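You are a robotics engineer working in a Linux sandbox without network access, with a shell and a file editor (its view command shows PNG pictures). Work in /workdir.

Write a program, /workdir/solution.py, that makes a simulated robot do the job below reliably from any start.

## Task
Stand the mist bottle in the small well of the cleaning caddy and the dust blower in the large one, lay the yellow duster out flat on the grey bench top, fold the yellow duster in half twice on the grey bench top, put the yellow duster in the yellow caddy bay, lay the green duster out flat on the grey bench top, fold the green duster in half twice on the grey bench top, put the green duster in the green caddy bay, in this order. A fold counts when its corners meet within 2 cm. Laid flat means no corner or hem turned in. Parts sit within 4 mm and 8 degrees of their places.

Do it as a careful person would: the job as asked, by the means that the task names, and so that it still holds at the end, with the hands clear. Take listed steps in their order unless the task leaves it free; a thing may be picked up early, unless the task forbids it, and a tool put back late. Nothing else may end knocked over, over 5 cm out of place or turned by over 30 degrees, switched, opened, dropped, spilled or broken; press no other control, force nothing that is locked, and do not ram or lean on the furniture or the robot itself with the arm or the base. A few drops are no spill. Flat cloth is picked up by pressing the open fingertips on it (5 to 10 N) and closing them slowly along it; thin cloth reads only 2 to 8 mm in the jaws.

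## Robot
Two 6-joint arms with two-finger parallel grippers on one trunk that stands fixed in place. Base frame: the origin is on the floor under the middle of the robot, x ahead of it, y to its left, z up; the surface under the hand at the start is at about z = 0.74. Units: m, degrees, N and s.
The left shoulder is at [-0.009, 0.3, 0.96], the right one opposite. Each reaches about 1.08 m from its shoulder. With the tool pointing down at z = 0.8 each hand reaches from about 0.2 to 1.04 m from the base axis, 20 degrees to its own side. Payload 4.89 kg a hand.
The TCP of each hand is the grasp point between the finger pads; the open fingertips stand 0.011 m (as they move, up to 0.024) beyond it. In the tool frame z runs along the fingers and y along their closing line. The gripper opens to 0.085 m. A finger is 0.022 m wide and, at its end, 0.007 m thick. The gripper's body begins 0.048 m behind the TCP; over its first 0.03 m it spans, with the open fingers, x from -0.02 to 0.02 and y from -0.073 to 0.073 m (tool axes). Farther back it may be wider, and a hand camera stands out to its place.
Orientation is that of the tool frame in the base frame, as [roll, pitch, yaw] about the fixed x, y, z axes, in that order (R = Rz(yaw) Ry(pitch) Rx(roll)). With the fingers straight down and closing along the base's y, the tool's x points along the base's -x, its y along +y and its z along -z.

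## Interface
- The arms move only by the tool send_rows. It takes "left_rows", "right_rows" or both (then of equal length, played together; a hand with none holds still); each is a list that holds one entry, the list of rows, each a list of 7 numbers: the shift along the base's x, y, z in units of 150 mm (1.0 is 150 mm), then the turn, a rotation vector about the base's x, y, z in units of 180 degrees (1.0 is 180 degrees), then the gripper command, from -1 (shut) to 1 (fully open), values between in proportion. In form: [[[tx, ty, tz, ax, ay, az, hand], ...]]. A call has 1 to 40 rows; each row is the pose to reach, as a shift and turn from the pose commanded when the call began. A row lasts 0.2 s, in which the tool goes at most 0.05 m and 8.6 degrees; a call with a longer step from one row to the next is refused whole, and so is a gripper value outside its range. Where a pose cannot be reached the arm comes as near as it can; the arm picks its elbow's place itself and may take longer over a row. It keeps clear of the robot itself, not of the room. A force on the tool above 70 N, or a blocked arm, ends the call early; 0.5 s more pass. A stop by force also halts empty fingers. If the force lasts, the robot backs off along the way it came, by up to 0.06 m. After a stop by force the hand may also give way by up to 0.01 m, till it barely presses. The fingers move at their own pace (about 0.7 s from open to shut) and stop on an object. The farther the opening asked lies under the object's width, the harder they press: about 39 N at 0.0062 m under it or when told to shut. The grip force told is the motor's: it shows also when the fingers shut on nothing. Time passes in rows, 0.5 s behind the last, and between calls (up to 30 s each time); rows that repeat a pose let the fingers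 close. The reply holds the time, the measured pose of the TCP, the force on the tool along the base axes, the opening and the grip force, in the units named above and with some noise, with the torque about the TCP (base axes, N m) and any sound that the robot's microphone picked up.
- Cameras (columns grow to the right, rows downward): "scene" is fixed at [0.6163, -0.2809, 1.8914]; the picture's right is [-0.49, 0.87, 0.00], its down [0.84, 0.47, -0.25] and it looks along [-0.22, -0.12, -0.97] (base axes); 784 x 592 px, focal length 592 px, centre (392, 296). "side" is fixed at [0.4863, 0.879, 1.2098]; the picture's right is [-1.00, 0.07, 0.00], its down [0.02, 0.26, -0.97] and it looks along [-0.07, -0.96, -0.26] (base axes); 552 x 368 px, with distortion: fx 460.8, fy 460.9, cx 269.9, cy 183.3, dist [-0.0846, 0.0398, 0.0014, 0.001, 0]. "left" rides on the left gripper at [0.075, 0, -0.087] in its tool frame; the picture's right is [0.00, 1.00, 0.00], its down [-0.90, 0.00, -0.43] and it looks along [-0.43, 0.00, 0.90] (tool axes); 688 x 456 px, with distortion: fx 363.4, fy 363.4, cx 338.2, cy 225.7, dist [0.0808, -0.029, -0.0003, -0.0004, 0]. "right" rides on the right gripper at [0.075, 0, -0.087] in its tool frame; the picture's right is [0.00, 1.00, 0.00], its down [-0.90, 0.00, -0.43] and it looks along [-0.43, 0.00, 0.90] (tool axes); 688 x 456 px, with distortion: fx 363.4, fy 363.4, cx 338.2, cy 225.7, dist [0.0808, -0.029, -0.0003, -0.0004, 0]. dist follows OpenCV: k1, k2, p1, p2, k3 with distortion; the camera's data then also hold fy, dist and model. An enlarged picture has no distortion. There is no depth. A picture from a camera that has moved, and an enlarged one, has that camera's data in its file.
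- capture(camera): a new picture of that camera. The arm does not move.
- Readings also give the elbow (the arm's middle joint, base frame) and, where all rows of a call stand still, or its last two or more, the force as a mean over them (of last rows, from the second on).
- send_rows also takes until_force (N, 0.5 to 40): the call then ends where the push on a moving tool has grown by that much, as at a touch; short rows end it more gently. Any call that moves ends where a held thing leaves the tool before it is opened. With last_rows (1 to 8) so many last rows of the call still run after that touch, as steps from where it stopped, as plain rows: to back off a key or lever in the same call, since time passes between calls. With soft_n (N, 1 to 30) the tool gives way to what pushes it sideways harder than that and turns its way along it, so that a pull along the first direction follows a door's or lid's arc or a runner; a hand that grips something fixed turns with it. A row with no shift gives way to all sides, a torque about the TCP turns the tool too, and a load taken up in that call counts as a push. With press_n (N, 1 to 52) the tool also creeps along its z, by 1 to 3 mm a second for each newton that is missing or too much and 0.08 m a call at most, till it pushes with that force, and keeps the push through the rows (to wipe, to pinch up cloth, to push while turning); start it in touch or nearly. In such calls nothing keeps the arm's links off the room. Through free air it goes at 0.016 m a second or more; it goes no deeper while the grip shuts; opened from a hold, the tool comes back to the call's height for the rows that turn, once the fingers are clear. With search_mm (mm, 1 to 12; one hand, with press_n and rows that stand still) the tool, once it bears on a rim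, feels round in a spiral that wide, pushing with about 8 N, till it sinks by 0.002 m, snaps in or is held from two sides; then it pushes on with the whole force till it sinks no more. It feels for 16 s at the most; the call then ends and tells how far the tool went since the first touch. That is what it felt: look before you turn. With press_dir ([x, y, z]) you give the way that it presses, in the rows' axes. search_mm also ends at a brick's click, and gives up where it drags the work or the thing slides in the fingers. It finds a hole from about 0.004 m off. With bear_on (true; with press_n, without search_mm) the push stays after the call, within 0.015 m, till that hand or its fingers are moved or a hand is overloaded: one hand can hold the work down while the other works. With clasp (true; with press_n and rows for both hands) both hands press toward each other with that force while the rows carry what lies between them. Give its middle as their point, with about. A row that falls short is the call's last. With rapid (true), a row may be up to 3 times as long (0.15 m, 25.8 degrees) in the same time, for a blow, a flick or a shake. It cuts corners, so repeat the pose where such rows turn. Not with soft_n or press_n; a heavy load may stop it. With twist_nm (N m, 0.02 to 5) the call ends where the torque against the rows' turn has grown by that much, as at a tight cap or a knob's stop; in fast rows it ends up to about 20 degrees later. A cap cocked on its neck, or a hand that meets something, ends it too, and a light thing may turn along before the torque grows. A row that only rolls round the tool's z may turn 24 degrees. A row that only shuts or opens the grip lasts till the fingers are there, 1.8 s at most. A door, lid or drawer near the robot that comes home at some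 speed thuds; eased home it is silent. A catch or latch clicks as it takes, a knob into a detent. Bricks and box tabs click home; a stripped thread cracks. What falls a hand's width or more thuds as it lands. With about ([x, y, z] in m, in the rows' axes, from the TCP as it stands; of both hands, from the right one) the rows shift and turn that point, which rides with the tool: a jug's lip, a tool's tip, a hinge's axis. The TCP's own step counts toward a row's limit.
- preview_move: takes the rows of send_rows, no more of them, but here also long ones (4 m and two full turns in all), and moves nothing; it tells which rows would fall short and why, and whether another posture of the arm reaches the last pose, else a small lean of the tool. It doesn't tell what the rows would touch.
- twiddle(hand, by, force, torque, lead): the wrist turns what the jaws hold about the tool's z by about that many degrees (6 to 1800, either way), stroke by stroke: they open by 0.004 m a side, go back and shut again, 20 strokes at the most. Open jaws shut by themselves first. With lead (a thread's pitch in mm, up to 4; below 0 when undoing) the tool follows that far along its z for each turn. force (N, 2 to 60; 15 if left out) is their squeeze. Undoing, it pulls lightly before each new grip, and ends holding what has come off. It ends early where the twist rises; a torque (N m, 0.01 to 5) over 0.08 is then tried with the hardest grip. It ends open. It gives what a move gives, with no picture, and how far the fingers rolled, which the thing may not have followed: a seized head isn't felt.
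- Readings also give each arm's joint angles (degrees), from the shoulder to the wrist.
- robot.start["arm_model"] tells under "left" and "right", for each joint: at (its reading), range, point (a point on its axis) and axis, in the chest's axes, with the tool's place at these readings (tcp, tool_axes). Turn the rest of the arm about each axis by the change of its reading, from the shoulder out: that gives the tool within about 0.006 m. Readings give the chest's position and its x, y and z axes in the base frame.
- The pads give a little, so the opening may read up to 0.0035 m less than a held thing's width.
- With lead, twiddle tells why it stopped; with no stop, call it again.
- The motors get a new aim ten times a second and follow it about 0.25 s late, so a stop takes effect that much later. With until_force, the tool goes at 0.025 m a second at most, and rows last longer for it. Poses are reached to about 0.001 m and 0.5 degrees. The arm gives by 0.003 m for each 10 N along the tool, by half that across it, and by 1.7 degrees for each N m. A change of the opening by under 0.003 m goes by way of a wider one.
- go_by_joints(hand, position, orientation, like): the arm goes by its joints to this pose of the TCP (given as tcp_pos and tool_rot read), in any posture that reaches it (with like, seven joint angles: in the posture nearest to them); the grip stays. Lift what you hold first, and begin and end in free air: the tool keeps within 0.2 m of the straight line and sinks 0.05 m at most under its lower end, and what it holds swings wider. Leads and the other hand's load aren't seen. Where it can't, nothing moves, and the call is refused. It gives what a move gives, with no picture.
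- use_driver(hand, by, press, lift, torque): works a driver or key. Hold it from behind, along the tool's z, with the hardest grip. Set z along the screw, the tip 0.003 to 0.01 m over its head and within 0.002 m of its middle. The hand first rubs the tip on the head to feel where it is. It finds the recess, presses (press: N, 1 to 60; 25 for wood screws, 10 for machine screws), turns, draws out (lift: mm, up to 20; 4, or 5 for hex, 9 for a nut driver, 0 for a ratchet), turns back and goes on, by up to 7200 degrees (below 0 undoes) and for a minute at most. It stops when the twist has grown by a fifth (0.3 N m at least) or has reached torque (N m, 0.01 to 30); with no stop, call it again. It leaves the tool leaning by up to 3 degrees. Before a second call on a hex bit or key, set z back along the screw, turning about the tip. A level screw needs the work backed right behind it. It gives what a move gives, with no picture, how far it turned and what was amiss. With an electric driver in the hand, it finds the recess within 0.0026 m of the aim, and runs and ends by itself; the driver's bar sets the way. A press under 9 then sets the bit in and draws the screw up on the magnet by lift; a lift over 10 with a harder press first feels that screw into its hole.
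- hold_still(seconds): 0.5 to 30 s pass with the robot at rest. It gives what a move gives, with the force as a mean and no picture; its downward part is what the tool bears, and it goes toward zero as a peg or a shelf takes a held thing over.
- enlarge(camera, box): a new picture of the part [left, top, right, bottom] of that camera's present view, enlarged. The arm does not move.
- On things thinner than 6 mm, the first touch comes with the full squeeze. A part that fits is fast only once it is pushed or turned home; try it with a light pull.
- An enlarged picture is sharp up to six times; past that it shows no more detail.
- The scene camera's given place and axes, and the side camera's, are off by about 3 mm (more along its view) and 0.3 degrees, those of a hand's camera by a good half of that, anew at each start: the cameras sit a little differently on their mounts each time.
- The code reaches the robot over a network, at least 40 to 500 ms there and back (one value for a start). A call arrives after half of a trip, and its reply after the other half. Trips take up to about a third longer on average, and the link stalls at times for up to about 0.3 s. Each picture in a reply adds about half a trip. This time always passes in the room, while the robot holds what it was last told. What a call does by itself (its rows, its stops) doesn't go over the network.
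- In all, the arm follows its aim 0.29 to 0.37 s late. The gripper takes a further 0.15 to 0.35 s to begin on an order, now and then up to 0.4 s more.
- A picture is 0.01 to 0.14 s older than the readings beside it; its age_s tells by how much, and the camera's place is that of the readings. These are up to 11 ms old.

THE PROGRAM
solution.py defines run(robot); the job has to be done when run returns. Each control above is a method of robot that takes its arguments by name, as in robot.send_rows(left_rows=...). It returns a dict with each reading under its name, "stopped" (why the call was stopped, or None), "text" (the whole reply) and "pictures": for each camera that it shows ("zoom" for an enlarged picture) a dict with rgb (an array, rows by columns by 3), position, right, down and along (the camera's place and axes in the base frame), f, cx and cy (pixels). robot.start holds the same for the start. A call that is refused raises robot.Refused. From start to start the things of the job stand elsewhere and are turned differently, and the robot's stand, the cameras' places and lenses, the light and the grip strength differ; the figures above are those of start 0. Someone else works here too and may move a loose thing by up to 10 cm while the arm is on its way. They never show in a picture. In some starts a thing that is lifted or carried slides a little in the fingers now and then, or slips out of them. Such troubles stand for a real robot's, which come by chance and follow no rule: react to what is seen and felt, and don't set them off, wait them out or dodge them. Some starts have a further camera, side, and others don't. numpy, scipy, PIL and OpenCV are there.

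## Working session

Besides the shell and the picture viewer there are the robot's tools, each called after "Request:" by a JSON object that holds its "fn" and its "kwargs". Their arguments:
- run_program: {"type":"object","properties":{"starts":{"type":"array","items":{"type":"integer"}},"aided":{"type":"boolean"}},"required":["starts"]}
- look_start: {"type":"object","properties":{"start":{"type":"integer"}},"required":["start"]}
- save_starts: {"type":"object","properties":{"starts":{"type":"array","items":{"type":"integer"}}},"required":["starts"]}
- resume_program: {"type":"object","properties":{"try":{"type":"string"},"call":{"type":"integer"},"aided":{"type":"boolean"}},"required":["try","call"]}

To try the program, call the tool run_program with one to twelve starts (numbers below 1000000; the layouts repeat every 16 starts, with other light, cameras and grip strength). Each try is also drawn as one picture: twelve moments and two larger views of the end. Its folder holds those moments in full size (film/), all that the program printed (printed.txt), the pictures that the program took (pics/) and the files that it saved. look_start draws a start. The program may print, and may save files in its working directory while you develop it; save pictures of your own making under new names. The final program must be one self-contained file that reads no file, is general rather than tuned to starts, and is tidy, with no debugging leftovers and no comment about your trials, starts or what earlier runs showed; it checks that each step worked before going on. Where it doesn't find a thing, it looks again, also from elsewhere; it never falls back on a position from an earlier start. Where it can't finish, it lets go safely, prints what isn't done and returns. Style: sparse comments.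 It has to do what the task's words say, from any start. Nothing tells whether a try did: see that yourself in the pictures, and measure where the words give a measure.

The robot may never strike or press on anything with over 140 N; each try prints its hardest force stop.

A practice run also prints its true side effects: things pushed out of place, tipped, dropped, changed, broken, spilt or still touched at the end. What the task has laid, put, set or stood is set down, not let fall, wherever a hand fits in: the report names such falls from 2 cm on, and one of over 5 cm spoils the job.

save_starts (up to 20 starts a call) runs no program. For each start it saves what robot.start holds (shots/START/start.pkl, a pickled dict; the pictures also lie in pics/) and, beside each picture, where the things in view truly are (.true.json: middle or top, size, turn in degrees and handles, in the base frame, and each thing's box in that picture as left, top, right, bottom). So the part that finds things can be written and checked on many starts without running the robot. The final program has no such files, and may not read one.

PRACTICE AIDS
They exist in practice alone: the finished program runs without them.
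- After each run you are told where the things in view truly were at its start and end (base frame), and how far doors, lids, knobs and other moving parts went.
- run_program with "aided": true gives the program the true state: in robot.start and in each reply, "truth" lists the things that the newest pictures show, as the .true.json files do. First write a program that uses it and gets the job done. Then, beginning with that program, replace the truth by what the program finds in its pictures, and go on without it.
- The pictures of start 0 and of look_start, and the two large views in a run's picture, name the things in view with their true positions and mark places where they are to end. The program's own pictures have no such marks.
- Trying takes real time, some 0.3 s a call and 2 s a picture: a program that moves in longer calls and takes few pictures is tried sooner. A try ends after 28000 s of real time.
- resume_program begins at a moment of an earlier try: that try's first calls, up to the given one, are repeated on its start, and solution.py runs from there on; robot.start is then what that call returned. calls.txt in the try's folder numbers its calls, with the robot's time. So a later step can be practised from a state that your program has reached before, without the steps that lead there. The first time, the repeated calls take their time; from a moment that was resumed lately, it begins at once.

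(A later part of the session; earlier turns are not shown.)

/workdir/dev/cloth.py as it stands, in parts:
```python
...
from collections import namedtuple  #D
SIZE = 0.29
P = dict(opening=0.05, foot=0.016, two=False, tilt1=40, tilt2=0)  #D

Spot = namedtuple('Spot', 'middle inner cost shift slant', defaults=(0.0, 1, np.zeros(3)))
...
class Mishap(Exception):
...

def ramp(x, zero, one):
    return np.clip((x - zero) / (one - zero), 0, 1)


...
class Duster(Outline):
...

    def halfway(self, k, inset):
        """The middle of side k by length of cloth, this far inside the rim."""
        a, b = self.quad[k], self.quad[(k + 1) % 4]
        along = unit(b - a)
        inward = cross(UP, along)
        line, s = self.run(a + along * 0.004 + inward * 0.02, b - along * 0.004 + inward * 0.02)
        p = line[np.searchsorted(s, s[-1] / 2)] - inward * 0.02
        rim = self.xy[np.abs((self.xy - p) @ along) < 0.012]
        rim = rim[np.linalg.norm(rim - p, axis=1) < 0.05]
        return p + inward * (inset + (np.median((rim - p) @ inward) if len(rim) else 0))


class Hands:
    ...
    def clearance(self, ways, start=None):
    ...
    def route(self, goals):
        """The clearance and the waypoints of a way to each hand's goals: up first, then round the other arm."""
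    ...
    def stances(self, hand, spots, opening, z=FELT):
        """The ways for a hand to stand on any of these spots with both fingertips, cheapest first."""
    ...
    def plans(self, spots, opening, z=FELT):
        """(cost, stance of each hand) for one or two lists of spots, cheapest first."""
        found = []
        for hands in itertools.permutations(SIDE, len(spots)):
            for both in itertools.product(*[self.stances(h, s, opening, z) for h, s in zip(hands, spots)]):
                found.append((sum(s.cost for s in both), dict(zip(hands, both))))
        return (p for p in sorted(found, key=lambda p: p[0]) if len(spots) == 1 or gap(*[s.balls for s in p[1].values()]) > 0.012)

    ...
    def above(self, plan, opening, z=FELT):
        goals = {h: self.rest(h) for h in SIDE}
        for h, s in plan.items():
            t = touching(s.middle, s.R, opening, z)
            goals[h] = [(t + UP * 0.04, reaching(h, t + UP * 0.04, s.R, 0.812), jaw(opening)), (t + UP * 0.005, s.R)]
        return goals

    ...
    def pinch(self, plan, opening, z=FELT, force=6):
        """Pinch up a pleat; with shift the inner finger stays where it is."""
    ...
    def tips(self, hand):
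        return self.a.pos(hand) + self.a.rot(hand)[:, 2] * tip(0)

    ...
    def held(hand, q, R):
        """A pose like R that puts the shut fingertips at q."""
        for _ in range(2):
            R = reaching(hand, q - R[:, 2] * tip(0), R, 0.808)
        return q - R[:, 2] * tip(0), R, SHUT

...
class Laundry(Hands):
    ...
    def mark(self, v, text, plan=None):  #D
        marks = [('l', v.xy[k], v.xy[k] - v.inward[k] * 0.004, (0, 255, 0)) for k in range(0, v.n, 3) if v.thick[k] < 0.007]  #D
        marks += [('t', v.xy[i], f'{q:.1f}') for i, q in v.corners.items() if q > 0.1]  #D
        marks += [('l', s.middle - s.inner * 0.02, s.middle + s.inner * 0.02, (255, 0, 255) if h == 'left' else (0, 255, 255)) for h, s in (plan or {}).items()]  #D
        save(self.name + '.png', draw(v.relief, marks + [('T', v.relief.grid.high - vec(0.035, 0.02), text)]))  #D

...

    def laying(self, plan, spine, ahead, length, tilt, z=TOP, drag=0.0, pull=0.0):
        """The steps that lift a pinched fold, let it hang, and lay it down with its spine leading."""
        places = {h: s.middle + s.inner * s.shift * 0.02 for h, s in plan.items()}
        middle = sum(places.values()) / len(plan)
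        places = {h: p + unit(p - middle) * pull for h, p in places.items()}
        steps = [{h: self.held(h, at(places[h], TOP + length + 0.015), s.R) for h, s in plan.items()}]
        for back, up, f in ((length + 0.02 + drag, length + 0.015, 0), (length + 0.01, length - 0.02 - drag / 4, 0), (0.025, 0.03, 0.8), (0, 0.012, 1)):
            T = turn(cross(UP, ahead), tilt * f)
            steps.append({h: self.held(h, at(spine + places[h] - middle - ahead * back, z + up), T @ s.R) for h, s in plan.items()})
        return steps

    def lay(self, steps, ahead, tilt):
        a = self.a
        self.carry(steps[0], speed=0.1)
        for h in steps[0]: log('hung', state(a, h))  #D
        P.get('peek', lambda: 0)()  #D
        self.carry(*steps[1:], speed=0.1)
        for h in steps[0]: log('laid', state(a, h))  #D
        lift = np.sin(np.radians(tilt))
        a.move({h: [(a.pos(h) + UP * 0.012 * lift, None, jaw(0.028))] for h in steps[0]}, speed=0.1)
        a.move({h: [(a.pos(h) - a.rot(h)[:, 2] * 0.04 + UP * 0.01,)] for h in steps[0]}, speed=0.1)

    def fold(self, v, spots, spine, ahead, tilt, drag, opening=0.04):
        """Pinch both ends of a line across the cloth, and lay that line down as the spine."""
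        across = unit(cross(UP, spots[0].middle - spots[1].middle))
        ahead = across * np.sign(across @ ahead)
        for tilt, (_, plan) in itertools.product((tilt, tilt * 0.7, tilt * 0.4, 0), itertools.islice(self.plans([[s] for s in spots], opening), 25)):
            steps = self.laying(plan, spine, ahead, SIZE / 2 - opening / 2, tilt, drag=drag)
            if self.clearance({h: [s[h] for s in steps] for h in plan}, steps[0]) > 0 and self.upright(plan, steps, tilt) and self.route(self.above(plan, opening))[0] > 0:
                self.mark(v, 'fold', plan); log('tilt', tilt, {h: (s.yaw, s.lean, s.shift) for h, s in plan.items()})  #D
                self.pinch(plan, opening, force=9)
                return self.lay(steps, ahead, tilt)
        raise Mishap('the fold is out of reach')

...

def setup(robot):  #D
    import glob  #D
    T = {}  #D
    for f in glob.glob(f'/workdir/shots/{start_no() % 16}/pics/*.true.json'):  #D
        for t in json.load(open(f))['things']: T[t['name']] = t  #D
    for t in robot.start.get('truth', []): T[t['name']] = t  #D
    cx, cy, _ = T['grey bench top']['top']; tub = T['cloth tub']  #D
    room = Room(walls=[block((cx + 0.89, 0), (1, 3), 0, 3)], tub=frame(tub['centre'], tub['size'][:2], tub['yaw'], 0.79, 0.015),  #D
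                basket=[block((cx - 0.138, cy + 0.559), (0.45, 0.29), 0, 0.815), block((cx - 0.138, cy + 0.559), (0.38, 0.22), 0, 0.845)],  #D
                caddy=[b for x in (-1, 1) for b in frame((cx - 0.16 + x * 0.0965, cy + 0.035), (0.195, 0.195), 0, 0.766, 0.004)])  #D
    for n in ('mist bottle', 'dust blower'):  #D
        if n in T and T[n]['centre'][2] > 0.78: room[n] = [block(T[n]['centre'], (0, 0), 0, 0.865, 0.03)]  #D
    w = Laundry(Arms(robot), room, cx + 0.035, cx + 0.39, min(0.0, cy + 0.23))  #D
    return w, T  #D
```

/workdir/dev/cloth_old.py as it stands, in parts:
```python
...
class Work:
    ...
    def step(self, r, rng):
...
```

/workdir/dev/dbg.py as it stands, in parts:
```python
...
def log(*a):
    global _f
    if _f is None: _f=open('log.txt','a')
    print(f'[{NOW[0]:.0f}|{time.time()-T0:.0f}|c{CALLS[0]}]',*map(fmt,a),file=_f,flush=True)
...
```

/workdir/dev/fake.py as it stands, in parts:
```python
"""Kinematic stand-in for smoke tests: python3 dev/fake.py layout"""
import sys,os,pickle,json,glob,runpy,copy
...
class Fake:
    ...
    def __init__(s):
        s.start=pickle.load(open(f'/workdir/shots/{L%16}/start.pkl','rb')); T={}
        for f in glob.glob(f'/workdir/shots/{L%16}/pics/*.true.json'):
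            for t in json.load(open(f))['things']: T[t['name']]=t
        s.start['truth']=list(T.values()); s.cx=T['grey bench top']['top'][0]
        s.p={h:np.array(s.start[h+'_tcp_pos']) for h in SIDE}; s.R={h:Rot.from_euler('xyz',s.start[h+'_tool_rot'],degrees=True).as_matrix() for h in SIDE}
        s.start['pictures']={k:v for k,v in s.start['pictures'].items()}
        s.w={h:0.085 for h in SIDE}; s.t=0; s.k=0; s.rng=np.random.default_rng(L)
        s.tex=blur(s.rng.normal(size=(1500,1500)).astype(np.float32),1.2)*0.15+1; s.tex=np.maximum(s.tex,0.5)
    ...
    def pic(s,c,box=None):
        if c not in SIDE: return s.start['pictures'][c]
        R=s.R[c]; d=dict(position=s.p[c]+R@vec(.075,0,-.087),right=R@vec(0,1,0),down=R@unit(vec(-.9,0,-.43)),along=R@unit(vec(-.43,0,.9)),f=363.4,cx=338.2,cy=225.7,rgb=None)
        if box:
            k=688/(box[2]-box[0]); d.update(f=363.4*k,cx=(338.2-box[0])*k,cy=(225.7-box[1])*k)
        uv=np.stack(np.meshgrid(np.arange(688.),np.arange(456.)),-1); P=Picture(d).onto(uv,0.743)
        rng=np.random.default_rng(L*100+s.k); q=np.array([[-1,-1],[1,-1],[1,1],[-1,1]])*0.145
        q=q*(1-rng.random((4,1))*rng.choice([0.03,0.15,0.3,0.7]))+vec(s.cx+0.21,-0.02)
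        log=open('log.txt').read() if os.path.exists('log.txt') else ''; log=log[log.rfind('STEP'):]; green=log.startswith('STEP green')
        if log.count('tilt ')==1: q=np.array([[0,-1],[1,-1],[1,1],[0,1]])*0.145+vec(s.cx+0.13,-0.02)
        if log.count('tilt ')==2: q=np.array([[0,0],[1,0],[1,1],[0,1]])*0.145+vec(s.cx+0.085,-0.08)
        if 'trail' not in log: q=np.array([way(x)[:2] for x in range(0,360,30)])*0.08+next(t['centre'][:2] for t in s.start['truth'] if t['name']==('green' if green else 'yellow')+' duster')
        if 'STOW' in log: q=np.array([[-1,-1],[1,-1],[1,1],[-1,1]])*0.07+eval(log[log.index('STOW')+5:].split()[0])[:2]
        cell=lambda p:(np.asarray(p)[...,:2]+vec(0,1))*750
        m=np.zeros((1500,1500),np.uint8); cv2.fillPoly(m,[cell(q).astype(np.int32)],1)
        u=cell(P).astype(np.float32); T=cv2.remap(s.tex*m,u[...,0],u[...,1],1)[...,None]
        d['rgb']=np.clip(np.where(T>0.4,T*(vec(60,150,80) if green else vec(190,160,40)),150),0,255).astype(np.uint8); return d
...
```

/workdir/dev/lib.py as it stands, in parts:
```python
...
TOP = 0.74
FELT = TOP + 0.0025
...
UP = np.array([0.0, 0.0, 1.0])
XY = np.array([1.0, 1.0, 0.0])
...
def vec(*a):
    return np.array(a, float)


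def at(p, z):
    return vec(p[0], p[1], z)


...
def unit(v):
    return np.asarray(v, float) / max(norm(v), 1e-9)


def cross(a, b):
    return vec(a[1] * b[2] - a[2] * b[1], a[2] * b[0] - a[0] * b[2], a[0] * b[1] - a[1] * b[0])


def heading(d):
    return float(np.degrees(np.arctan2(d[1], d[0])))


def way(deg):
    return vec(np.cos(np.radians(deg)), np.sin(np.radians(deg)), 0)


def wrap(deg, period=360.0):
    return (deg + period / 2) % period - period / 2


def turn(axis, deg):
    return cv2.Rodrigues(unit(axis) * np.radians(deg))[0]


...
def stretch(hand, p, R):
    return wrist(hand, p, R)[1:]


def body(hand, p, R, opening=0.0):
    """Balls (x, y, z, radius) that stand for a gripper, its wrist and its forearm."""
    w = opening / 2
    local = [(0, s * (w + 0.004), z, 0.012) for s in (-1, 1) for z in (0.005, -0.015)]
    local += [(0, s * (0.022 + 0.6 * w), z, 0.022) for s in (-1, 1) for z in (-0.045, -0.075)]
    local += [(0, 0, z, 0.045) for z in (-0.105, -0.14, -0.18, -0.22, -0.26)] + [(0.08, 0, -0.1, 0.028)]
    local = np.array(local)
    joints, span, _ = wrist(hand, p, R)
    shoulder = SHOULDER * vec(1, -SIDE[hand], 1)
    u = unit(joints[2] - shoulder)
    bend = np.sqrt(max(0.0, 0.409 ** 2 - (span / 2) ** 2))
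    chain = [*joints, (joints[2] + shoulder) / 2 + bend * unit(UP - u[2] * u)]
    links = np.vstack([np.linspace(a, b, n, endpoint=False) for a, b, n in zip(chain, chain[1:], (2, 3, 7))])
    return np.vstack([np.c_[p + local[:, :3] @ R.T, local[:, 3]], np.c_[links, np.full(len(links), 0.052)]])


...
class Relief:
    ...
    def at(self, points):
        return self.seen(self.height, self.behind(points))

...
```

```bash
cd /workdir; python3 - <<'E'
s=open('dev/lib.py').read()
s=s.replace("""    return np.vstack([np.c_[p + local[:, :3] @ R.T, local[:, 3]], np.c_[links, np.full(len(links), 0.052)]])""",
"""    links = np.vstack([links, joints[1] + 0.2 * (joints[1] - joints[0])])
    return np.vstack([np.c_[p + local[:, :3] @ R.T, local[:, 3]], np.c_[links, np.full(len(links), 0.058)]])""")
open('dev/lib.py','w').write(s)
s=open('dev/cloth.py').read()
def rep(a,b,n=1):
    global s
    assert s.count(a)>=1,a
    s=s.replace(a,b)
def between(a,b,new):
    global s
    i=s.index(a); j=s.index(b,i); s=s[:i]+new+s[j:]
rep("    def halfway(self, k, inset):",'''    def facing(self, d):
        """The side whose outside looks most nearly along d."""
        return int(np.argmax([cross(unit(self.quad[(k + 1) % 4] - self.quad[k]), UP) @ d for k in range(4)]))

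    def halfway(self, k, inset):''')
rep("a, b = self.quad[k], self.quad[(k + 1) % 4]","a, b = self.quad[k % 4], self.quad[(k + 1) % 4]")
between("    def laying(","    def lay(",'''    def laying(self, plan, spin, spine, ahead, length, tilt, z=TOP, drag=0.0):
        """The steps that lift a pinched fold, turn it by spin, and lay it down with its spine leading."""
        middle = sum(s.middle for s in plan.values()) / len(plan)
        hung = at(spine - ahead * (length + 0.02 + drag), z + length + 0.015)
        steps = [(at(middle, TOP + length + 0.015), 0, 0), ((at(middle, hung[2]) + hung) / 2, 0.5, 0), (hung, 1, 0),
                 (at(spine - ahead * (length + 0.01), z + length - 0.02 - drag / 4), 1, 0),
                 (at(spine - ahead * 0.025, z + 0.03), 1, 0.8), (at(spine, z + 0.012), 1, 1)]
        return [{h: self.held(h, p + turn(UP, spin * f) @ (s.middle - middle), turn(cross(UP, ahead), tilt * g) @ turn(UP, spin * f) @ s.R)
                 for h, s in plan.items()} for p, f, g in steps]

''')
between("    def fold(","def setup(",'''    def fold(self, v, spots, across, spine, ahead, tilt, drag, opening=0.04):
        """Pinch both ends of a line over the cloth, and lay that line down as the spine, what lay across now underneath."""
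        spin, options = wrap(heading(ahead) - heading(across)), []
        for (cost, plan), part in itertools.product(itertools.islice(self.plans([[s] for s in spots], opening), 30), (1, 0.6, 0.2)):
            steps = self.laying(plan, spin, spine, ahead, SIZE / 2 - opening / 2, tilt * part, drag=drag)
            bent = max(degrees(step[h][1] @ (turn(UP, spin * f) @ s.R).T) for step, f in zip(steps, (0, 0.5, 1, 1)) for h, s in plan.items())
            if all(-160 < stretch(h, *step[h][:2])[1] < 168 for step in steps for h in plan):
                options.append((cost + bent / 15 - part, plan, steps, tilt * part))
        for _, plan, steps, tilt in sorted(options, key=lambda option: option[0]):
            if self.clearance({h: [s[h] for s in steps] for h in plan}, steps[0]) > 0 and self.route(self.above(plan, opening))[0] > 0:
                self.mark(v, 'fold', plan); log('tilt', tilt, _, {h: (s.yaw, s.lean, s.shift) for h, s in plan.items()})  #D
                self.pinch(plan, opening, force=9)
                return self.lay(steps, ahead, tilt)
        raise Mishap('the fold is out of reach')

    def first_fold(self, v, proud):
        k = v.facing(way(10))
        ends = [v.halfway(k + j, 0.014) for j in (1, 3)]
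        across = unit(cross(ends[0] - ends[1], UP))
        spine = vec(self.near + 0.15, self.mid - 0.04, 0) + way(SKEW) * 0.068
        self.fold(v, [Spot(p - across * proud / 2, across, 0, 0) for p in ends], across, spine, way(SKEW), 14, 0.05)

    def second_fold(self, v):
        k = v.facing(way(SKEW))
        spine, edge = v.halfway(k, 0.0), v.halfway(k + 2, 0.0)
        u = unit(spine - edge)
        across = cross(u, UP)
        spots = [Spot(spine - u * 0.011, across, 0, 0), Spot(edge + u * 0.012, across, 0, 0, u * 0.33)]
        self.fold(v, spots, across, vec(self.near + 0.16, self.mid - 0.09, 0), way(SKEW - 90), P['tilt2'], 0.06)

    def stow(self, v, bay, opening=0.065):
        k = v.facing(way(SKEW - 90))
        inner = cross(UP, unit(v.quad[(k + 1) % 4] - v.quad[k]))
        stance = self.stances('right', [Spot(v.halfway(k, 0.02), inner)], opening, FELT + 0.006)[0]
        self.mark(v, 'stow', {'right': stance})  #D
        self.pinch({'right': stance}, opening, FELT + 0.006, force=9)
        plan, ahead = {'right': stance._replace(middle=self.tips('right') * XY)}, vec(0, -1, 0)
        self.lay(self.laying(plan, wrap(90 - heading(inner)), bay + ahead * 0.045, ahead, 0.115, 0, TOP + 0.01, 0.0), ahead, 0)


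''')
rep("SIZE = 0.29\n","SIZE = 0.29\nSKEW = 32\n")
rep("def ramp(","def degrees(R):\n    return float(np.degrees(np.arccos(np.clip((np.trace(R) - 1) / 2, -1, 1))))\n\n\ndef ramp(")
open('dev/cloth.py','w').write(s)
s=open('dev/fake.py').read()
s=s.replace("q=np.array([[0,-1],[1,-1],[1,1],[0,1]])*0.145+vec(s.cx+0.13,-0.02)","q=np.array([[-.52,-1],[.52,-1],[.52,1],[-.52,1]])@turn(UP,-32)[:2,:2]*0.145+vec(s.cx+0.19,s.mid-0.04)")
s=s.replace("q=np.array([[0,0],[1,0],[1,1],[0,1]])*0.145+vec(s.cx+0.085,-0.08)","q=np.array([[-1,-1],[1,-1],[1,1],[-1,1]])@turn(UP,-32)[:2,:2]*0.075+vec(s.cx+0.165,s.mid-0.04)")
s=s.replace("s.cx=T['grey bench top']['top'][0]","s.cx=T['grey bench top']['top'][0]; s.mid=min(0,T['grey bench top']['top'][1]+0.23)")
open('dev/fake.py','w').write(s)
E
for L in 0 2 3 12 14; do timeout 250 python3 dev/fake.py $L 2>&1 | tail -5;  grep -E "MISHAP|TIGHT|tilt|FOLD|cannot|trail" /tmp/fake/000_start$L/log.txt | cut -c1-200 | head -12; done; tail -22 /tmp/fake/000_start14/log.txt | cut -c1-120
```

```text
ok 0 167
[18|2|c10] trail right 1
[86|7|c48] FOLD 0.009
[86|9|c48] tilt 14 -0.1011 {left:(89.89 0 0) right:(89.89 0 0)}
[112|10|c62] tilt 20 0.7 {left:(-146.8 -16 0) right:(33.2 32 0)}
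ok 2 172
[18|2|c10] trail right 1
[130|10|c71] trail right -1
[147|11|c80] FOLD 0.013
[147|12|c80] tilt 14 -0.1123 {left:(-88.77 0 0) right:(-88.77 0 0)}
[171|14|c94] MISHAP the fold is out of reach
ok 3 110
[18|2|c10] trail right 1
[30|3|c16] FOLD 0.013
[30|4|c16] tilt 14 -0.1043 {left:(-89.57 0 0) right:(-89.57 0 0)}
[55|6|c30] tilt 20 1.1 {left:(-147.2 -24 0) right:(32.8 32 0)}
ok 12 140
[18|2|c10] trail right 1
[64|6|c34] FOLD 0.009
[64|7|c34] tilt 14 -0.1037 {left:(-89.63 0 0) right:(-89.63 0 0)}
[88|8|c48] tilt 20 -0.2681 {left:(33.19 0 0) right:(33.19 24 0)}
ok 14 530
[18|2|c10] trail right 1
[232|16|c131] trail left 1
[419|28|c232] trail left 1
[505|34|c282] FOLD 0.013
[505|36|c282] tilt 14 -0.1095 {left:(-89.05 0 0) right:(-89.05 0 0)}
[530|37|c296] MISHAP the fold is out of reach
[468|32|c260] pinched right [0.7626, -0.1125, 0.7682] [180.0, 0.0, 137.0] F[0, 0, 0] w=0.003 ff=40
[476|32|c262] taut 0.197 pull 0 spin 6.099 away False 0.003 0.003
[481|32|c265] laid True left [0.7453, 0.0935, 0.7705] [-180.0, -8.0, -130.2] F[0, 0, 0] w=0.003 ff=40 right [0.7432, -0.
[485|32|c268] landed left [0.7453, 0.0935, 0.7705] [-180.0, -8.0, -130.2] F[0, 0, 0] w=0.003 ff=40
[485|32|c268] landed right [0.7432, -0.091, 0.7692] [180.0, 0.0, 143.0] F[0, 0, 0] w=0.003 ff=40
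[487|32|c269] unpinched left [0.7214, 0.1132, 0.7675] [-180.0, -8.0, -130.2] F[0, 0, 0] w=0.05 ff=0
[487|32|c269] unpinched right [0.7246, -0.1157, 0.7662] [180.0, 0.0, 143.0] F[0, 0, 0] w=0.05 ff=0
[492|33|c273] look L19 right area 0.9586 sides [0.285,0.284,0.285,0.285] top 0.004073 wavy 0.02186 blunt [0.002,0.001,0.
[500|34|c278] drawn [[-0.006,0.007,0.],[0.007,-0.006,0.]] left [0.7221, 0.1132, 0.7712] [-180.0, -0.0, 176.3] F[0, 0, 0]
[505|34|c282] look L20 right area 0.9775 sides [0.288,0.286,0.286,0.289] top 0.004045 wavy 0.01298 blunt [0.004,0.002,0.
[505|34|c282] FOLD 0.013
[505|36|c282] tilt 14 -0.1095 {left:(-89.05 0 0) right:(-89.05 0 0)}
[512|36|c286] pressed left [0.8485, 0.1088, 0.7698] [-180.0, -0.0, 90.9] F[0, 0, 0] w=0.04 ff=0
[512|36|c286] pressed right [0.8528, -0.1504, 0.7698] [-180.0, 0.0, 91.0] F[0, 0, 0] w=0.04 ff=0
[515|36|c287] pinched left [0.8485, 0.1088, 0.7698] [-180.0, -0.0, 90.9] F[0, 0, 0] w=0.003 ff=40
[515|36|c287] pinched right [0.8528, -0.1504, 0.7698] [-180.0, 0.0, 91.0] F[0, 0, 0] w=0.003 ff=40
[517|36|c288] hung left [0.8485, 0.1088, 0.9037] [-180.0, -0.0, 91.0] F[0, 0, 0] w=0.003 ff=40
[517|36|c288] hung right [0.8528, -0.1504, 0.9037] [-180.0, 0.0, 90.9] F[0, 0, 0] w=0.003 ff=40
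[522|36|c290] laid left [0.8269, 0.1089, 0.7749] [-166.0, 0.0, 122.0] F[0, 0, 0] w=0.003 ff=40
[522|36|c290] laid right [0.9549, -0.114, 0.7752] [170.6, 5.3, 120.9] F[0, 0, 0] w=0.003 ff=40
[530|37|c296] look L21 right area 0.523 sides [0.151,0.291,0.151,0.291] top 0.004323 wavy 0.0009581 blunt [0.001,0.001,0
[530|37|c296] MISHAP the fold is out of reach
```

```bash
cd /workdir && wc -l dev/*.py solution.py && cat dev/lib.py
```

```text
   281 dev/base.py
   626 dev/cloth.py
   540 dev/cloth_015.py
   370 dev/cloth_old.py
    15 dev/corn.py
    46 dev/corner_t.py
    71 dev/dbg.py
    61 dev/fake.py
   401 dev/lib.py
   392 dev/lib_015.py
    33 dev/mkset.py
    17 dev/montage.py
    13 dev/ol_t.py
    13 dev/pick.py
    12 dev/plan_t.py
    17 dev/pol_t.py
    21 dev/seq.py
    12 dev/show.py
     6 dev/stereo_t.py
    16 dev/story.py
    14 dev/top.py
    33 solution.py
  3010 total
import numpy as np
import cv2
from scipy import ndimage
from scipy.spatial.transform import Rotation as Rot

TOP = 0.74
FELT = TOP + 0.0025
SIDE = {'left': 1.0, 'right': -1.0}
OTHER = {'left': 'right', 'right': 'left'}
UP = np.array([0.0, 0.0, 1.0])
XY = np.array([1.0, 1.0, 0.0])
SHUT = -1.0
SHOULDER = np.array([0.06, -0.42, 0.96])


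def vec(*a):
    return np.array(a, float)


def at(p, z):
    return vec(p[0], p[1], z)


def norm(v):
    return float(np.linalg.norm(v))


def unit(v):
    return np.asarray(v, float) / max(norm(v), 1e-9)


def cross(a, b):
    return vec(a[1] * b[2] - a[2] * b[1], a[2] * b[0] - a[0] * b[2], a[0] * b[1] - a[1] * b[0])


def heading(d):
    return float(np.degrees(np.arctan2(d[1], d[0])))


def way(deg):
    return vec(np.cos(np.radians(deg)), np.sin(np.radians(deg)), 0)


def wrap(deg, period=360.0):
    return (deg + period / 2) % period - period / 2


def turn(axis, deg):
    return cv2.Rodrigues(unit(axis) * np.radians(deg))[0]


def down(yaw=0.0, lean=0.0, toward=None):
    """Tool pointing down, its fingertips leaning toward a heading (by default away from its camera)."""
    R = turn(UP, yaw) @ np.diag([-1.0, 1.0, -1.0])
    return turn(way((yaw if toward is None else toward) - 90), lean) @ R


def jaw(opening):
    return float(np.clip(opening / 0.0425 - 1, -1, 1))


def tip(opening):
    """How far the fingertips stand beyond the TCP."""
    return 0.024 - 0.057 * (1 - np.sqrt(1 - (opening / 0.114 - 0.105) ** 2))


def wrist(hand, p, R):
    """The wrist's three joints from the tool back, the distance from the shoulder, and the last joint's angle."""
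    m = vec(1, -SIDE[hand], 1)
    z, x = R[:, 2] * m, R[:, 0] * m
    c = (p - 0.242 * R[:, 2]) * m - SHOULDER
    pan = np.arctan2(c[1], c[0]) - np.arcsin(min(1, 0.134 / np.hypot(c[0], c[1])))
    across = vec(-np.sin(pan), np.cos(pan), 0)
    w = unit(cross(z, across))
    joints = np.array([c, c - 0.1 * w, c - 0.1 * w - 0.134 * across])
    return (joints + SHOULDER) * m, norm(joints[2]), np.degrees(np.arctan2(cross(-w, x) @ z, -w @ x))


def stretch(hand, p, R):
    return wrist(hand, p, R)[1:]


def body(hand, p, R, opening=0.0):
    """Balls (x, y, z, radius) that stand for a gripper, its wrist and its forearm."""
    w = opening / 2
    local = [(0, s * (w + 0.004), z, 0.012) for s in (-1, 1) for z in (0.005, -0.015)]
    local += [(0, s * (0.022 + 0.6 * w), z, 0.022) for s in (-1, 1) for z in (-0.045, -0.075)]
    local += [(0, 0, z, 0.045) for z in (-0.105, -0.14, -0.18, -0.22, -0.26)] + [(0.08, 0, -0.1, 0.028)]
    local = np.array(local)
    joints, span, _ = wrist(hand, p, R)
    shoulder = SHOULDER * vec(1, -SIDE[hand], 1)
    u = unit(joints[2] - shoulder)
    bend = np.sqrt(max(0.0, 0.409 ** 2 - (span / 2) ** 2))
    chain = [*joints, (joints[2] + shoulder) / 2 + bend * unit(UP - u[2] * u)]
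    links = np.vstack([np.linspace(a, b, n, endpoint=False) for a, b, n in zip(chain, chain[1:], (2, 3, 7))])
    links = np.vstack([links, joints[1] + 0.2 * (joints[1] - joints[0])])
    return np.vstack([np.c_[p + local[:, :3] @ R.T, local[:, 3]], np.c_[links, np.full(len(links), 0.058)]])


def gap(a, b):
    return float((np.linalg.norm(a[:, None, :3] - b[None, :, :3], axis=2) - a[:, None, 3] - b[None, :, 3]).min())


def block(middle, size, yaw, top, rounding=0.0):
    return [middle[0], middle[1], size[0] / 2, size[1] / 2, *way(yaw)[:2], top, rounding]


def frame(middle, size, yaw, top, thick):
    """The four walls of an open box."""
    return [block(at(middle, 0) + way(yaw + 90 * k) * (size[k % 2] - thick) / 2, (thick, size[1 - k % 2]), yaw + 90 * k, top)
            for k in range(4)]


class Room(dict):
    """Named lists of upright blocks that the arms keep clear of."""

    def gap(self, balls, without=()):
        x, y, long, wide, c, s, top, rounding = np.array([b for k, v in self.items() if k not in without for b in v]).T
        dx, dy = balls[:, :1] - x, balls[:, 1:2] - y
        level = np.hypot(np.maximum(np.abs(dx * c + dy * s) - long, 0), np.maximum(np.abs(dy * c - dx * s) - wide, 0))
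        return float((np.hypot(np.maximum(level - rounding, 0), np.maximum(balls[:, 2:3] - top, 0)) - balls[:, 3:]).min())


def outward(hand, p):
    return heading(p[:2] - vec(0.06, 0.42 * SIDE[hand]))


def reaching(hand, p, R, limit=0.8):
    """R, leaned away from the shoulder as far as it takes to reach p."""
    axis = way(outward(hand, p) - 90)
    for lean in range(0, 62, 2):
        S = turn(axis, lean) @ R
        if stretch(hand, p, S)[0] < limit:
            break
    return S


def touching(p, R, opening, z=FELT):
    """The TCP's place when the fingertips stand on height z round p."""
    return at(p, z + 0.011 * abs(R[2, 0])) - R[:, 2] * tip(opening)


class Picture:
    def __init__(self, data):
        self.data = data
        self.rgb = data['rgb']
        self.pos = np.array(data['position'], float)
        self.axes = np.array([data['right'], data['down'], data['along']], float)
        self.f = vec(data['f'], data.get('fy', data['f']))
        self.centre = vec(data['cx'], data['cy'])
        self.dist = np.array(data.get('dist', np.zeros(5)), float)

    def project(self, points):
        q = (np.asarray(points) - self.pos) @ self.axes.T
        n = np.clip(q[..., :2] / np.maximum(q[..., 2:], 1e-3), -1.4, 1.4)
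        if self.dist.any():
            k1, k2, p1, p2, _ = self.dist
            x, y = n[..., 0], n[..., 1]
            r2 = x * x + y * y
            k = 1 + k1 * r2 + k2 * r2 * r2
            n = np.stack([x * k + 2 * p1 * x * y + p2 * (r2 + 2 * x * x),
                          y * k + p1 * (r2 + 2 * y * y) + 2 * p2 * x * y], -1)
        return n * self.f + self.centre

    def ray(self, uv):
        uv = np.asarray(uv, float)
        K = np.array([[self.f[0], 0, self.centre[0]], [0, self.f[1], self.centre[1]], [0, 0, 1]])
        n = cv2.undistortPoints(uv.reshape(-1, 1, 2), K, self.dist).reshape(-1, 2)
        return (np.c_[n, np.ones(len(n))] @ self.axes).reshape(uv.shape[:-1] + (3,))

    def onto(self, uv, z):
        d = self.ray(uv)
        return self.pos + d * ((z - self.pos[2]) / d[..., 2])[..., None]

    def sample(self, points):
        uv = self.project(points).astype(np.float32)
        return cv2.remap(self.rgb, uv[..., 0], uv[..., 1], cv2.INTER_LINEAR)


class Grid:
    """A level raster seen from above: rows run toward -x, columns toward -y."""

    def __init__(self, low, high, res):
        self.res, self.high = res, vec(high[0], high[1])
        self.shape = tuple(np.ceil((self.high - np.asarray(low)[:2]) / res).astype(int))

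    def points(self, z):
        r, c = np.indices(self.shape, np.float32)
        return np.stack([self.high[0] - r * self.res, self.high[1] - c * self.res, np.full_like(r, z)], -1)

    def cell(self, p):
        """Column and row."""
        return ((self.high - np.asarray(p)[..., :2]) / self.res)[..., ::-1]

    def place(self, cell):
        return self.high - np.asarray(cell, float)[..., ::-1] * self.res


def blur(image, sigma):
    return cv2.GaussianBlur(image, (0, 0), sigma)


def disc(radius):
    return cv2.getStructuringElement(cv2.MORPH_ELLIPSE, (2 * int(radius) + 1,) * 2)


def largest(mask):
    n, labels, stats, _ = cv2.connectedComponentsWithStats(mask.astype(np.uint8))
    return labels == 1 + np.argmax(stats[1:, 4]) if n > 1 else mask.astype(bool)


HUES = {'yellow': (15, 34, 120), 'green': (46, 82, 70)}


def coloured(rgb, colour):
    low, high, least = HUES[colour]
    h, s, v = cv2.split(cv2.cvtColor(rgb, cv2.COLOR_RGB2HSV))
    return (h >= low) & (h <= high) & (s > least) & (v > 20)


def grain(rgb):
    g = np.log(cv2.cvtColor(rgb, cv2.COLOR_RGB2GRAY).astype(np.float32) + 4)
    g = blur(g, 0.7) - blur(g, 2.5)
    return g / (np.sqrt(blur(g * g, 2.5)) + 0.002)


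class Relief:
    """A duster's outline and heights over the bench, from two pictures taken side by side."""

    def __init__(self, a, b, grid, colour, tallest=0.07):
        self.grid = grid
        plane = grid.points(TOP)
        first, second = a.sample(plane), b.sample(plane)
        seen = cv2.morphologyEx(coloured(first, colour).astype(np.uint8), cv2.MORPH_OPEN, disc(2))
        seen = largest(cv2.morphologyEx(seen, cv2.MORPH_OPEN, disc(0.004 / grid.res)))
        seen = coloured(first, colour) & (cv2.dilate(seen.astype(np.uint8), disc(0.004 / grid.res)) > 0)
        A, B = grain(first), grain(second)
        base, above = a.pos[1] - b.pos[1], a.pos[2] - TOP
        shifts = np.arange(-3, abs(base) * tallest / (above - tallest) / grid.res + 1).astype(int)
        power = blur(A * A, 4), blur(B * B, 4)
        score = []
        for s in shifts * int(np.sign(base)):
            score.append(blur(A * np.roll(B, s, 1), 4) / np.sqrt(power[0] * np.roll(power[1], s, 1) + 1e-6))
        score = np.array(score)
        k = np.clip(score.argmax(0), 1, len(shifts) - 2)
        lo, mid, hi = (np.take_along_axis(score, (k + i)[None], 0)[0] for i in (-1, 0, 1))
        shift = (shifts[k] + np.clip((lo - hi) / np.minimum(2 * (lo + hi - 2 * mid), -1e-6), -1, 1)) * grid.res
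        height = cv2.medianBlur((above * shift / (abs(base) + shift)).astype(np.float32), 5)
        sure = seen & (mid > 0.4)
        if sure.any():
            height = height[tuple(ndimage.distance_transform_edt(~sure, return_distances=False, return_indices=True))]
            height += 0.003 - np.clip(np.percentile(height[sure], 1), -0.005, 0.003)
        self.rgb, self.mask, self.height, self.sure = first, seen, height, sure
        grey = np.log(cv2.cvtColor(first, cv2.COLOR_RGB2GRAY).astype(np.float32) + 4)
        self.lines = (blur(grey, 4) - blur(grey, 1.5)) * cv2.erode(seen.astype(np.uint8), disc(6))
        self.eye = a.pos

    def seen(self, image, points):
        cell = self.grid.cell(points)
        return ndimage.map_coordinates(image, [cell[..., 1], cell[..., 0]], order=1, mode='nearest')

    def behind(self, points):
        """Where the cloth above these points of the bench shows in the raster."""
        shown = points
        for _ in range(3):
            height = self.seen(self.height, shown)[..., None]
            shown = points + (points - self.eye) * XY * height / (self.eye[2] - TOP - height)
        return shown

    def at(self, points):
        return self.seen(self.height, self.behind(points))

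    def covers(self, points):
        return self.seen(self.mask.astype(np.float32), self.behind(points))


class Outline:
    """A relief's rim in steps of 2 mm, anticlockwise from above, with its bends and how thick it is."""
    STEP = 0.002

    def __init__(self, relief):
        self.relief = relief
        res = relief.grid.res
        rim = max(cv2.findContours(relief.mask.astype(np.uint8), cv2.RETR_EXTERNAL, cv2.CHAIN_APPROX_NONE)[0], key=len)
        rim = ndimage.gaussian_filter1d(rim[:, 0].astype(float), 1.5, axis=0, mode='wrap')
        s = np.r_[0, np.cumsum(np.linalg.norm(np.roll(rim, -1, 0) - rim, axis=1))] * res
        t = np.arange(0, s[-1], self.STEP)
        self.cells = np.stack([np.interp(t, s, np.r_[rim[:, k], rim[0, k]]) for k in (0, 1)], 1)
        flat = np.c_[relief.grid.place(self.cells), np.full(len(t), TOP)]
        self.n = len(t)
        along = np.roll(flat, -4, 0) - np.roll(flat, 4, 0)
        self.inward = np.cross(UP, along / np.linalg.norm(along, axis=1, keepdims=True))
        depths = np.arange(0.003, 0.031, 0.002)
        self.profile = relief.seen(relief.height, flat[:, None] + self.inward[:, None] * depths[:, None])
        edge = ndimage.median_filter(self.profile[:, 0], 7, mode='wrap')
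        self.xy = (flat + (relief.eye - flat) * (edge / (relief.eye[2] - TOP))[:, None]) * XY
        self.thick = ndimage.median_filter(self.profile[:, :6].max(1), 5, mode='wrap')
        self.bend = self.turning(8)

    def turning(self, k):
        a, b = self.xy - np.roll(self.xy, k, 0), np.roll(self.xy, -k, 0) - self.xy
        return np.degrees(np.arctan2(np.cross(a, b)[:, 2], (a * b).sum(1)))

    def peaks(self, least=45):
        return np.flatnonzero((self.bend > least) & (self.bend == ndimage.maximum_filter1d(self.bend, 15, mode='wrap')))

    def part(self, i, n, sense=1):
        return (i + sense * np.arange(n)) % self.n


class Arms:
    def __init__(self, robot):
        self.robot, self.now = robot, robot.start
        self.grip = {h: SHUT if self.now[h + '_finger_force'] > 5 else jaw(self.width(h)) for h in SIDE}
        shown = robot.start['pictures']
        self.mount = {h: (Picture(shown[h]), self.pos(h), self.rot(h)) for h in SIDE if h in shown}

    def pos(self, hand):
        return np.array(self.now[hand + '_tcp_pos'])

    def rot(self, hand):
        return Rot.from_euler('xyz', self.now[hand + '_tool_rot'], degrees=True).as_matrix()

    def width(self, hand):
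        return self.now[hand + '_grip_width']

    def force(self, hand):
        return np.array(self.now.get(hand + '_mean force', self.now[hand + '_force']))

    def note(self, reply):
        if 'left_tcp_pos' in reply:
            self.now = reply
        return reply

    def play(self, poses, **options):
        """Send one row for each (place, orientation, grip) of each hand; tell why it stopped, if it did."""
        base = {h: (self.pos(h), self.rot(h)) for h in poses}
        for i in range(0, len(next(iter(poses.values()))), 40):
            rows = {}
            for h, all_poses in poses.items():
                part, (p0, R0) = all_poses[i:i + 40], base[h]
                rows[h + '_rows'] = [[[*map(float, (p - p0) / 0.15),
                                       *map(float, Rot.from_matrix(R @ R0.T).as_rotvec() / np.pi), float(g)]
                                      for p, R, g in part]]
                base[h], self.grip[h] = part[-1][:2], part[-1][2]
            stopped = self.note(self.robot.send_rows(**rows, **options))['stopped']
            if stopped:
                return stopped
        return None

    def pose(self, hand):
        return self.pos(hand), self.rot(hand), self.grip[hand]

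    def rows(self, ways, speed=0.23, start=None):
        """Row by row through each hand's waypoints (place, orientation, grip); None or no entry keeps a value."""
        now = {h: start[h] if start else self.pose(h) for h in ways}
        poses = {h: [] for h in ways}
        for k in range(max(map(len, ways.values()))):
            if not any(k < len(points) and points[k] for points in ways.values()):
                continue
            goal, spin, n = {}, {}, 1
            for h, points in ways.items():
                asked = (*points[k], None, None, None)[:3] if k < len(points) else (None,) * 3
                goal[h] = tuple(old if new is None else new for new, old in zip(asked, now[h]))
                spin[h] = Rot.from_matrix(goal[h][1] @ now[h][1].T).as_rotvec()
                n = max(n, norm(goal[h][0] - now[h][0]) / (0.2 * speed), np.degrees(norm(spin[h])) / 8)
            for h in ways:
                (p, R, g), (q, _, e) = now[h], goal[h]
                for f in np.linspace(0, 1, int(np.ceil(n)) + 1)[1:]:
                    poses[h].append((p + f * (q - p), cv2.Rodrigues(f * spin[h])[0] @ R, g + f * (e - g)))
            now = goal
        return poses

    def move(self, ways, speed=0.23, hold=0, **options):
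        return self.play({h: rows + rows[-1:] * hold for h, rows in self.rows(ways, speed).items()}, **options)

    def see(self, camera):
        picture = Picture(self.note(self.robot.capture(camera=camera))['pictures'][camera])
        if camera in SIDE:
            self.mount[camera] = picture, self.pos(camera), self.rot(camera)
        return picture

    def expect(self, hand, pose=None):
        """The hand's camera as it now stands, or would at a pose, without taking a picture."""
        if hand not in self.mount:
            self.see(hand)
        old, p, R = self.mount[hand]
        q, S = (pose or self.pose(hand))[:2]
        view = Picture(old.data)
        view.pos, view.axes = q + S @ R.T @ (old.pos - p), old.axes @ R @ S.T
        return view

    def zoom(self, hand, points):
        """An enlarged picture that holds these points."""
        view = self.expect(hand)
        size = vec(*view.rgb.shape[1::-1])
        uv = np.clip(view.project(points), 0, size)
        half = size * np.clip(max(np.ptp(uv, axis=0) / size), 1 / 6, 1) / 2
        middle = np.clip((uv.min(0) + uv.max(0)) / 2, half, size - half)
        box = [int(round(x)) for x in (*(middle - half), *(middle + half))]
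        return Picture(self.note(self.robot.enlarge(camera=hand, box=box))['pictures']['zoom'])
```

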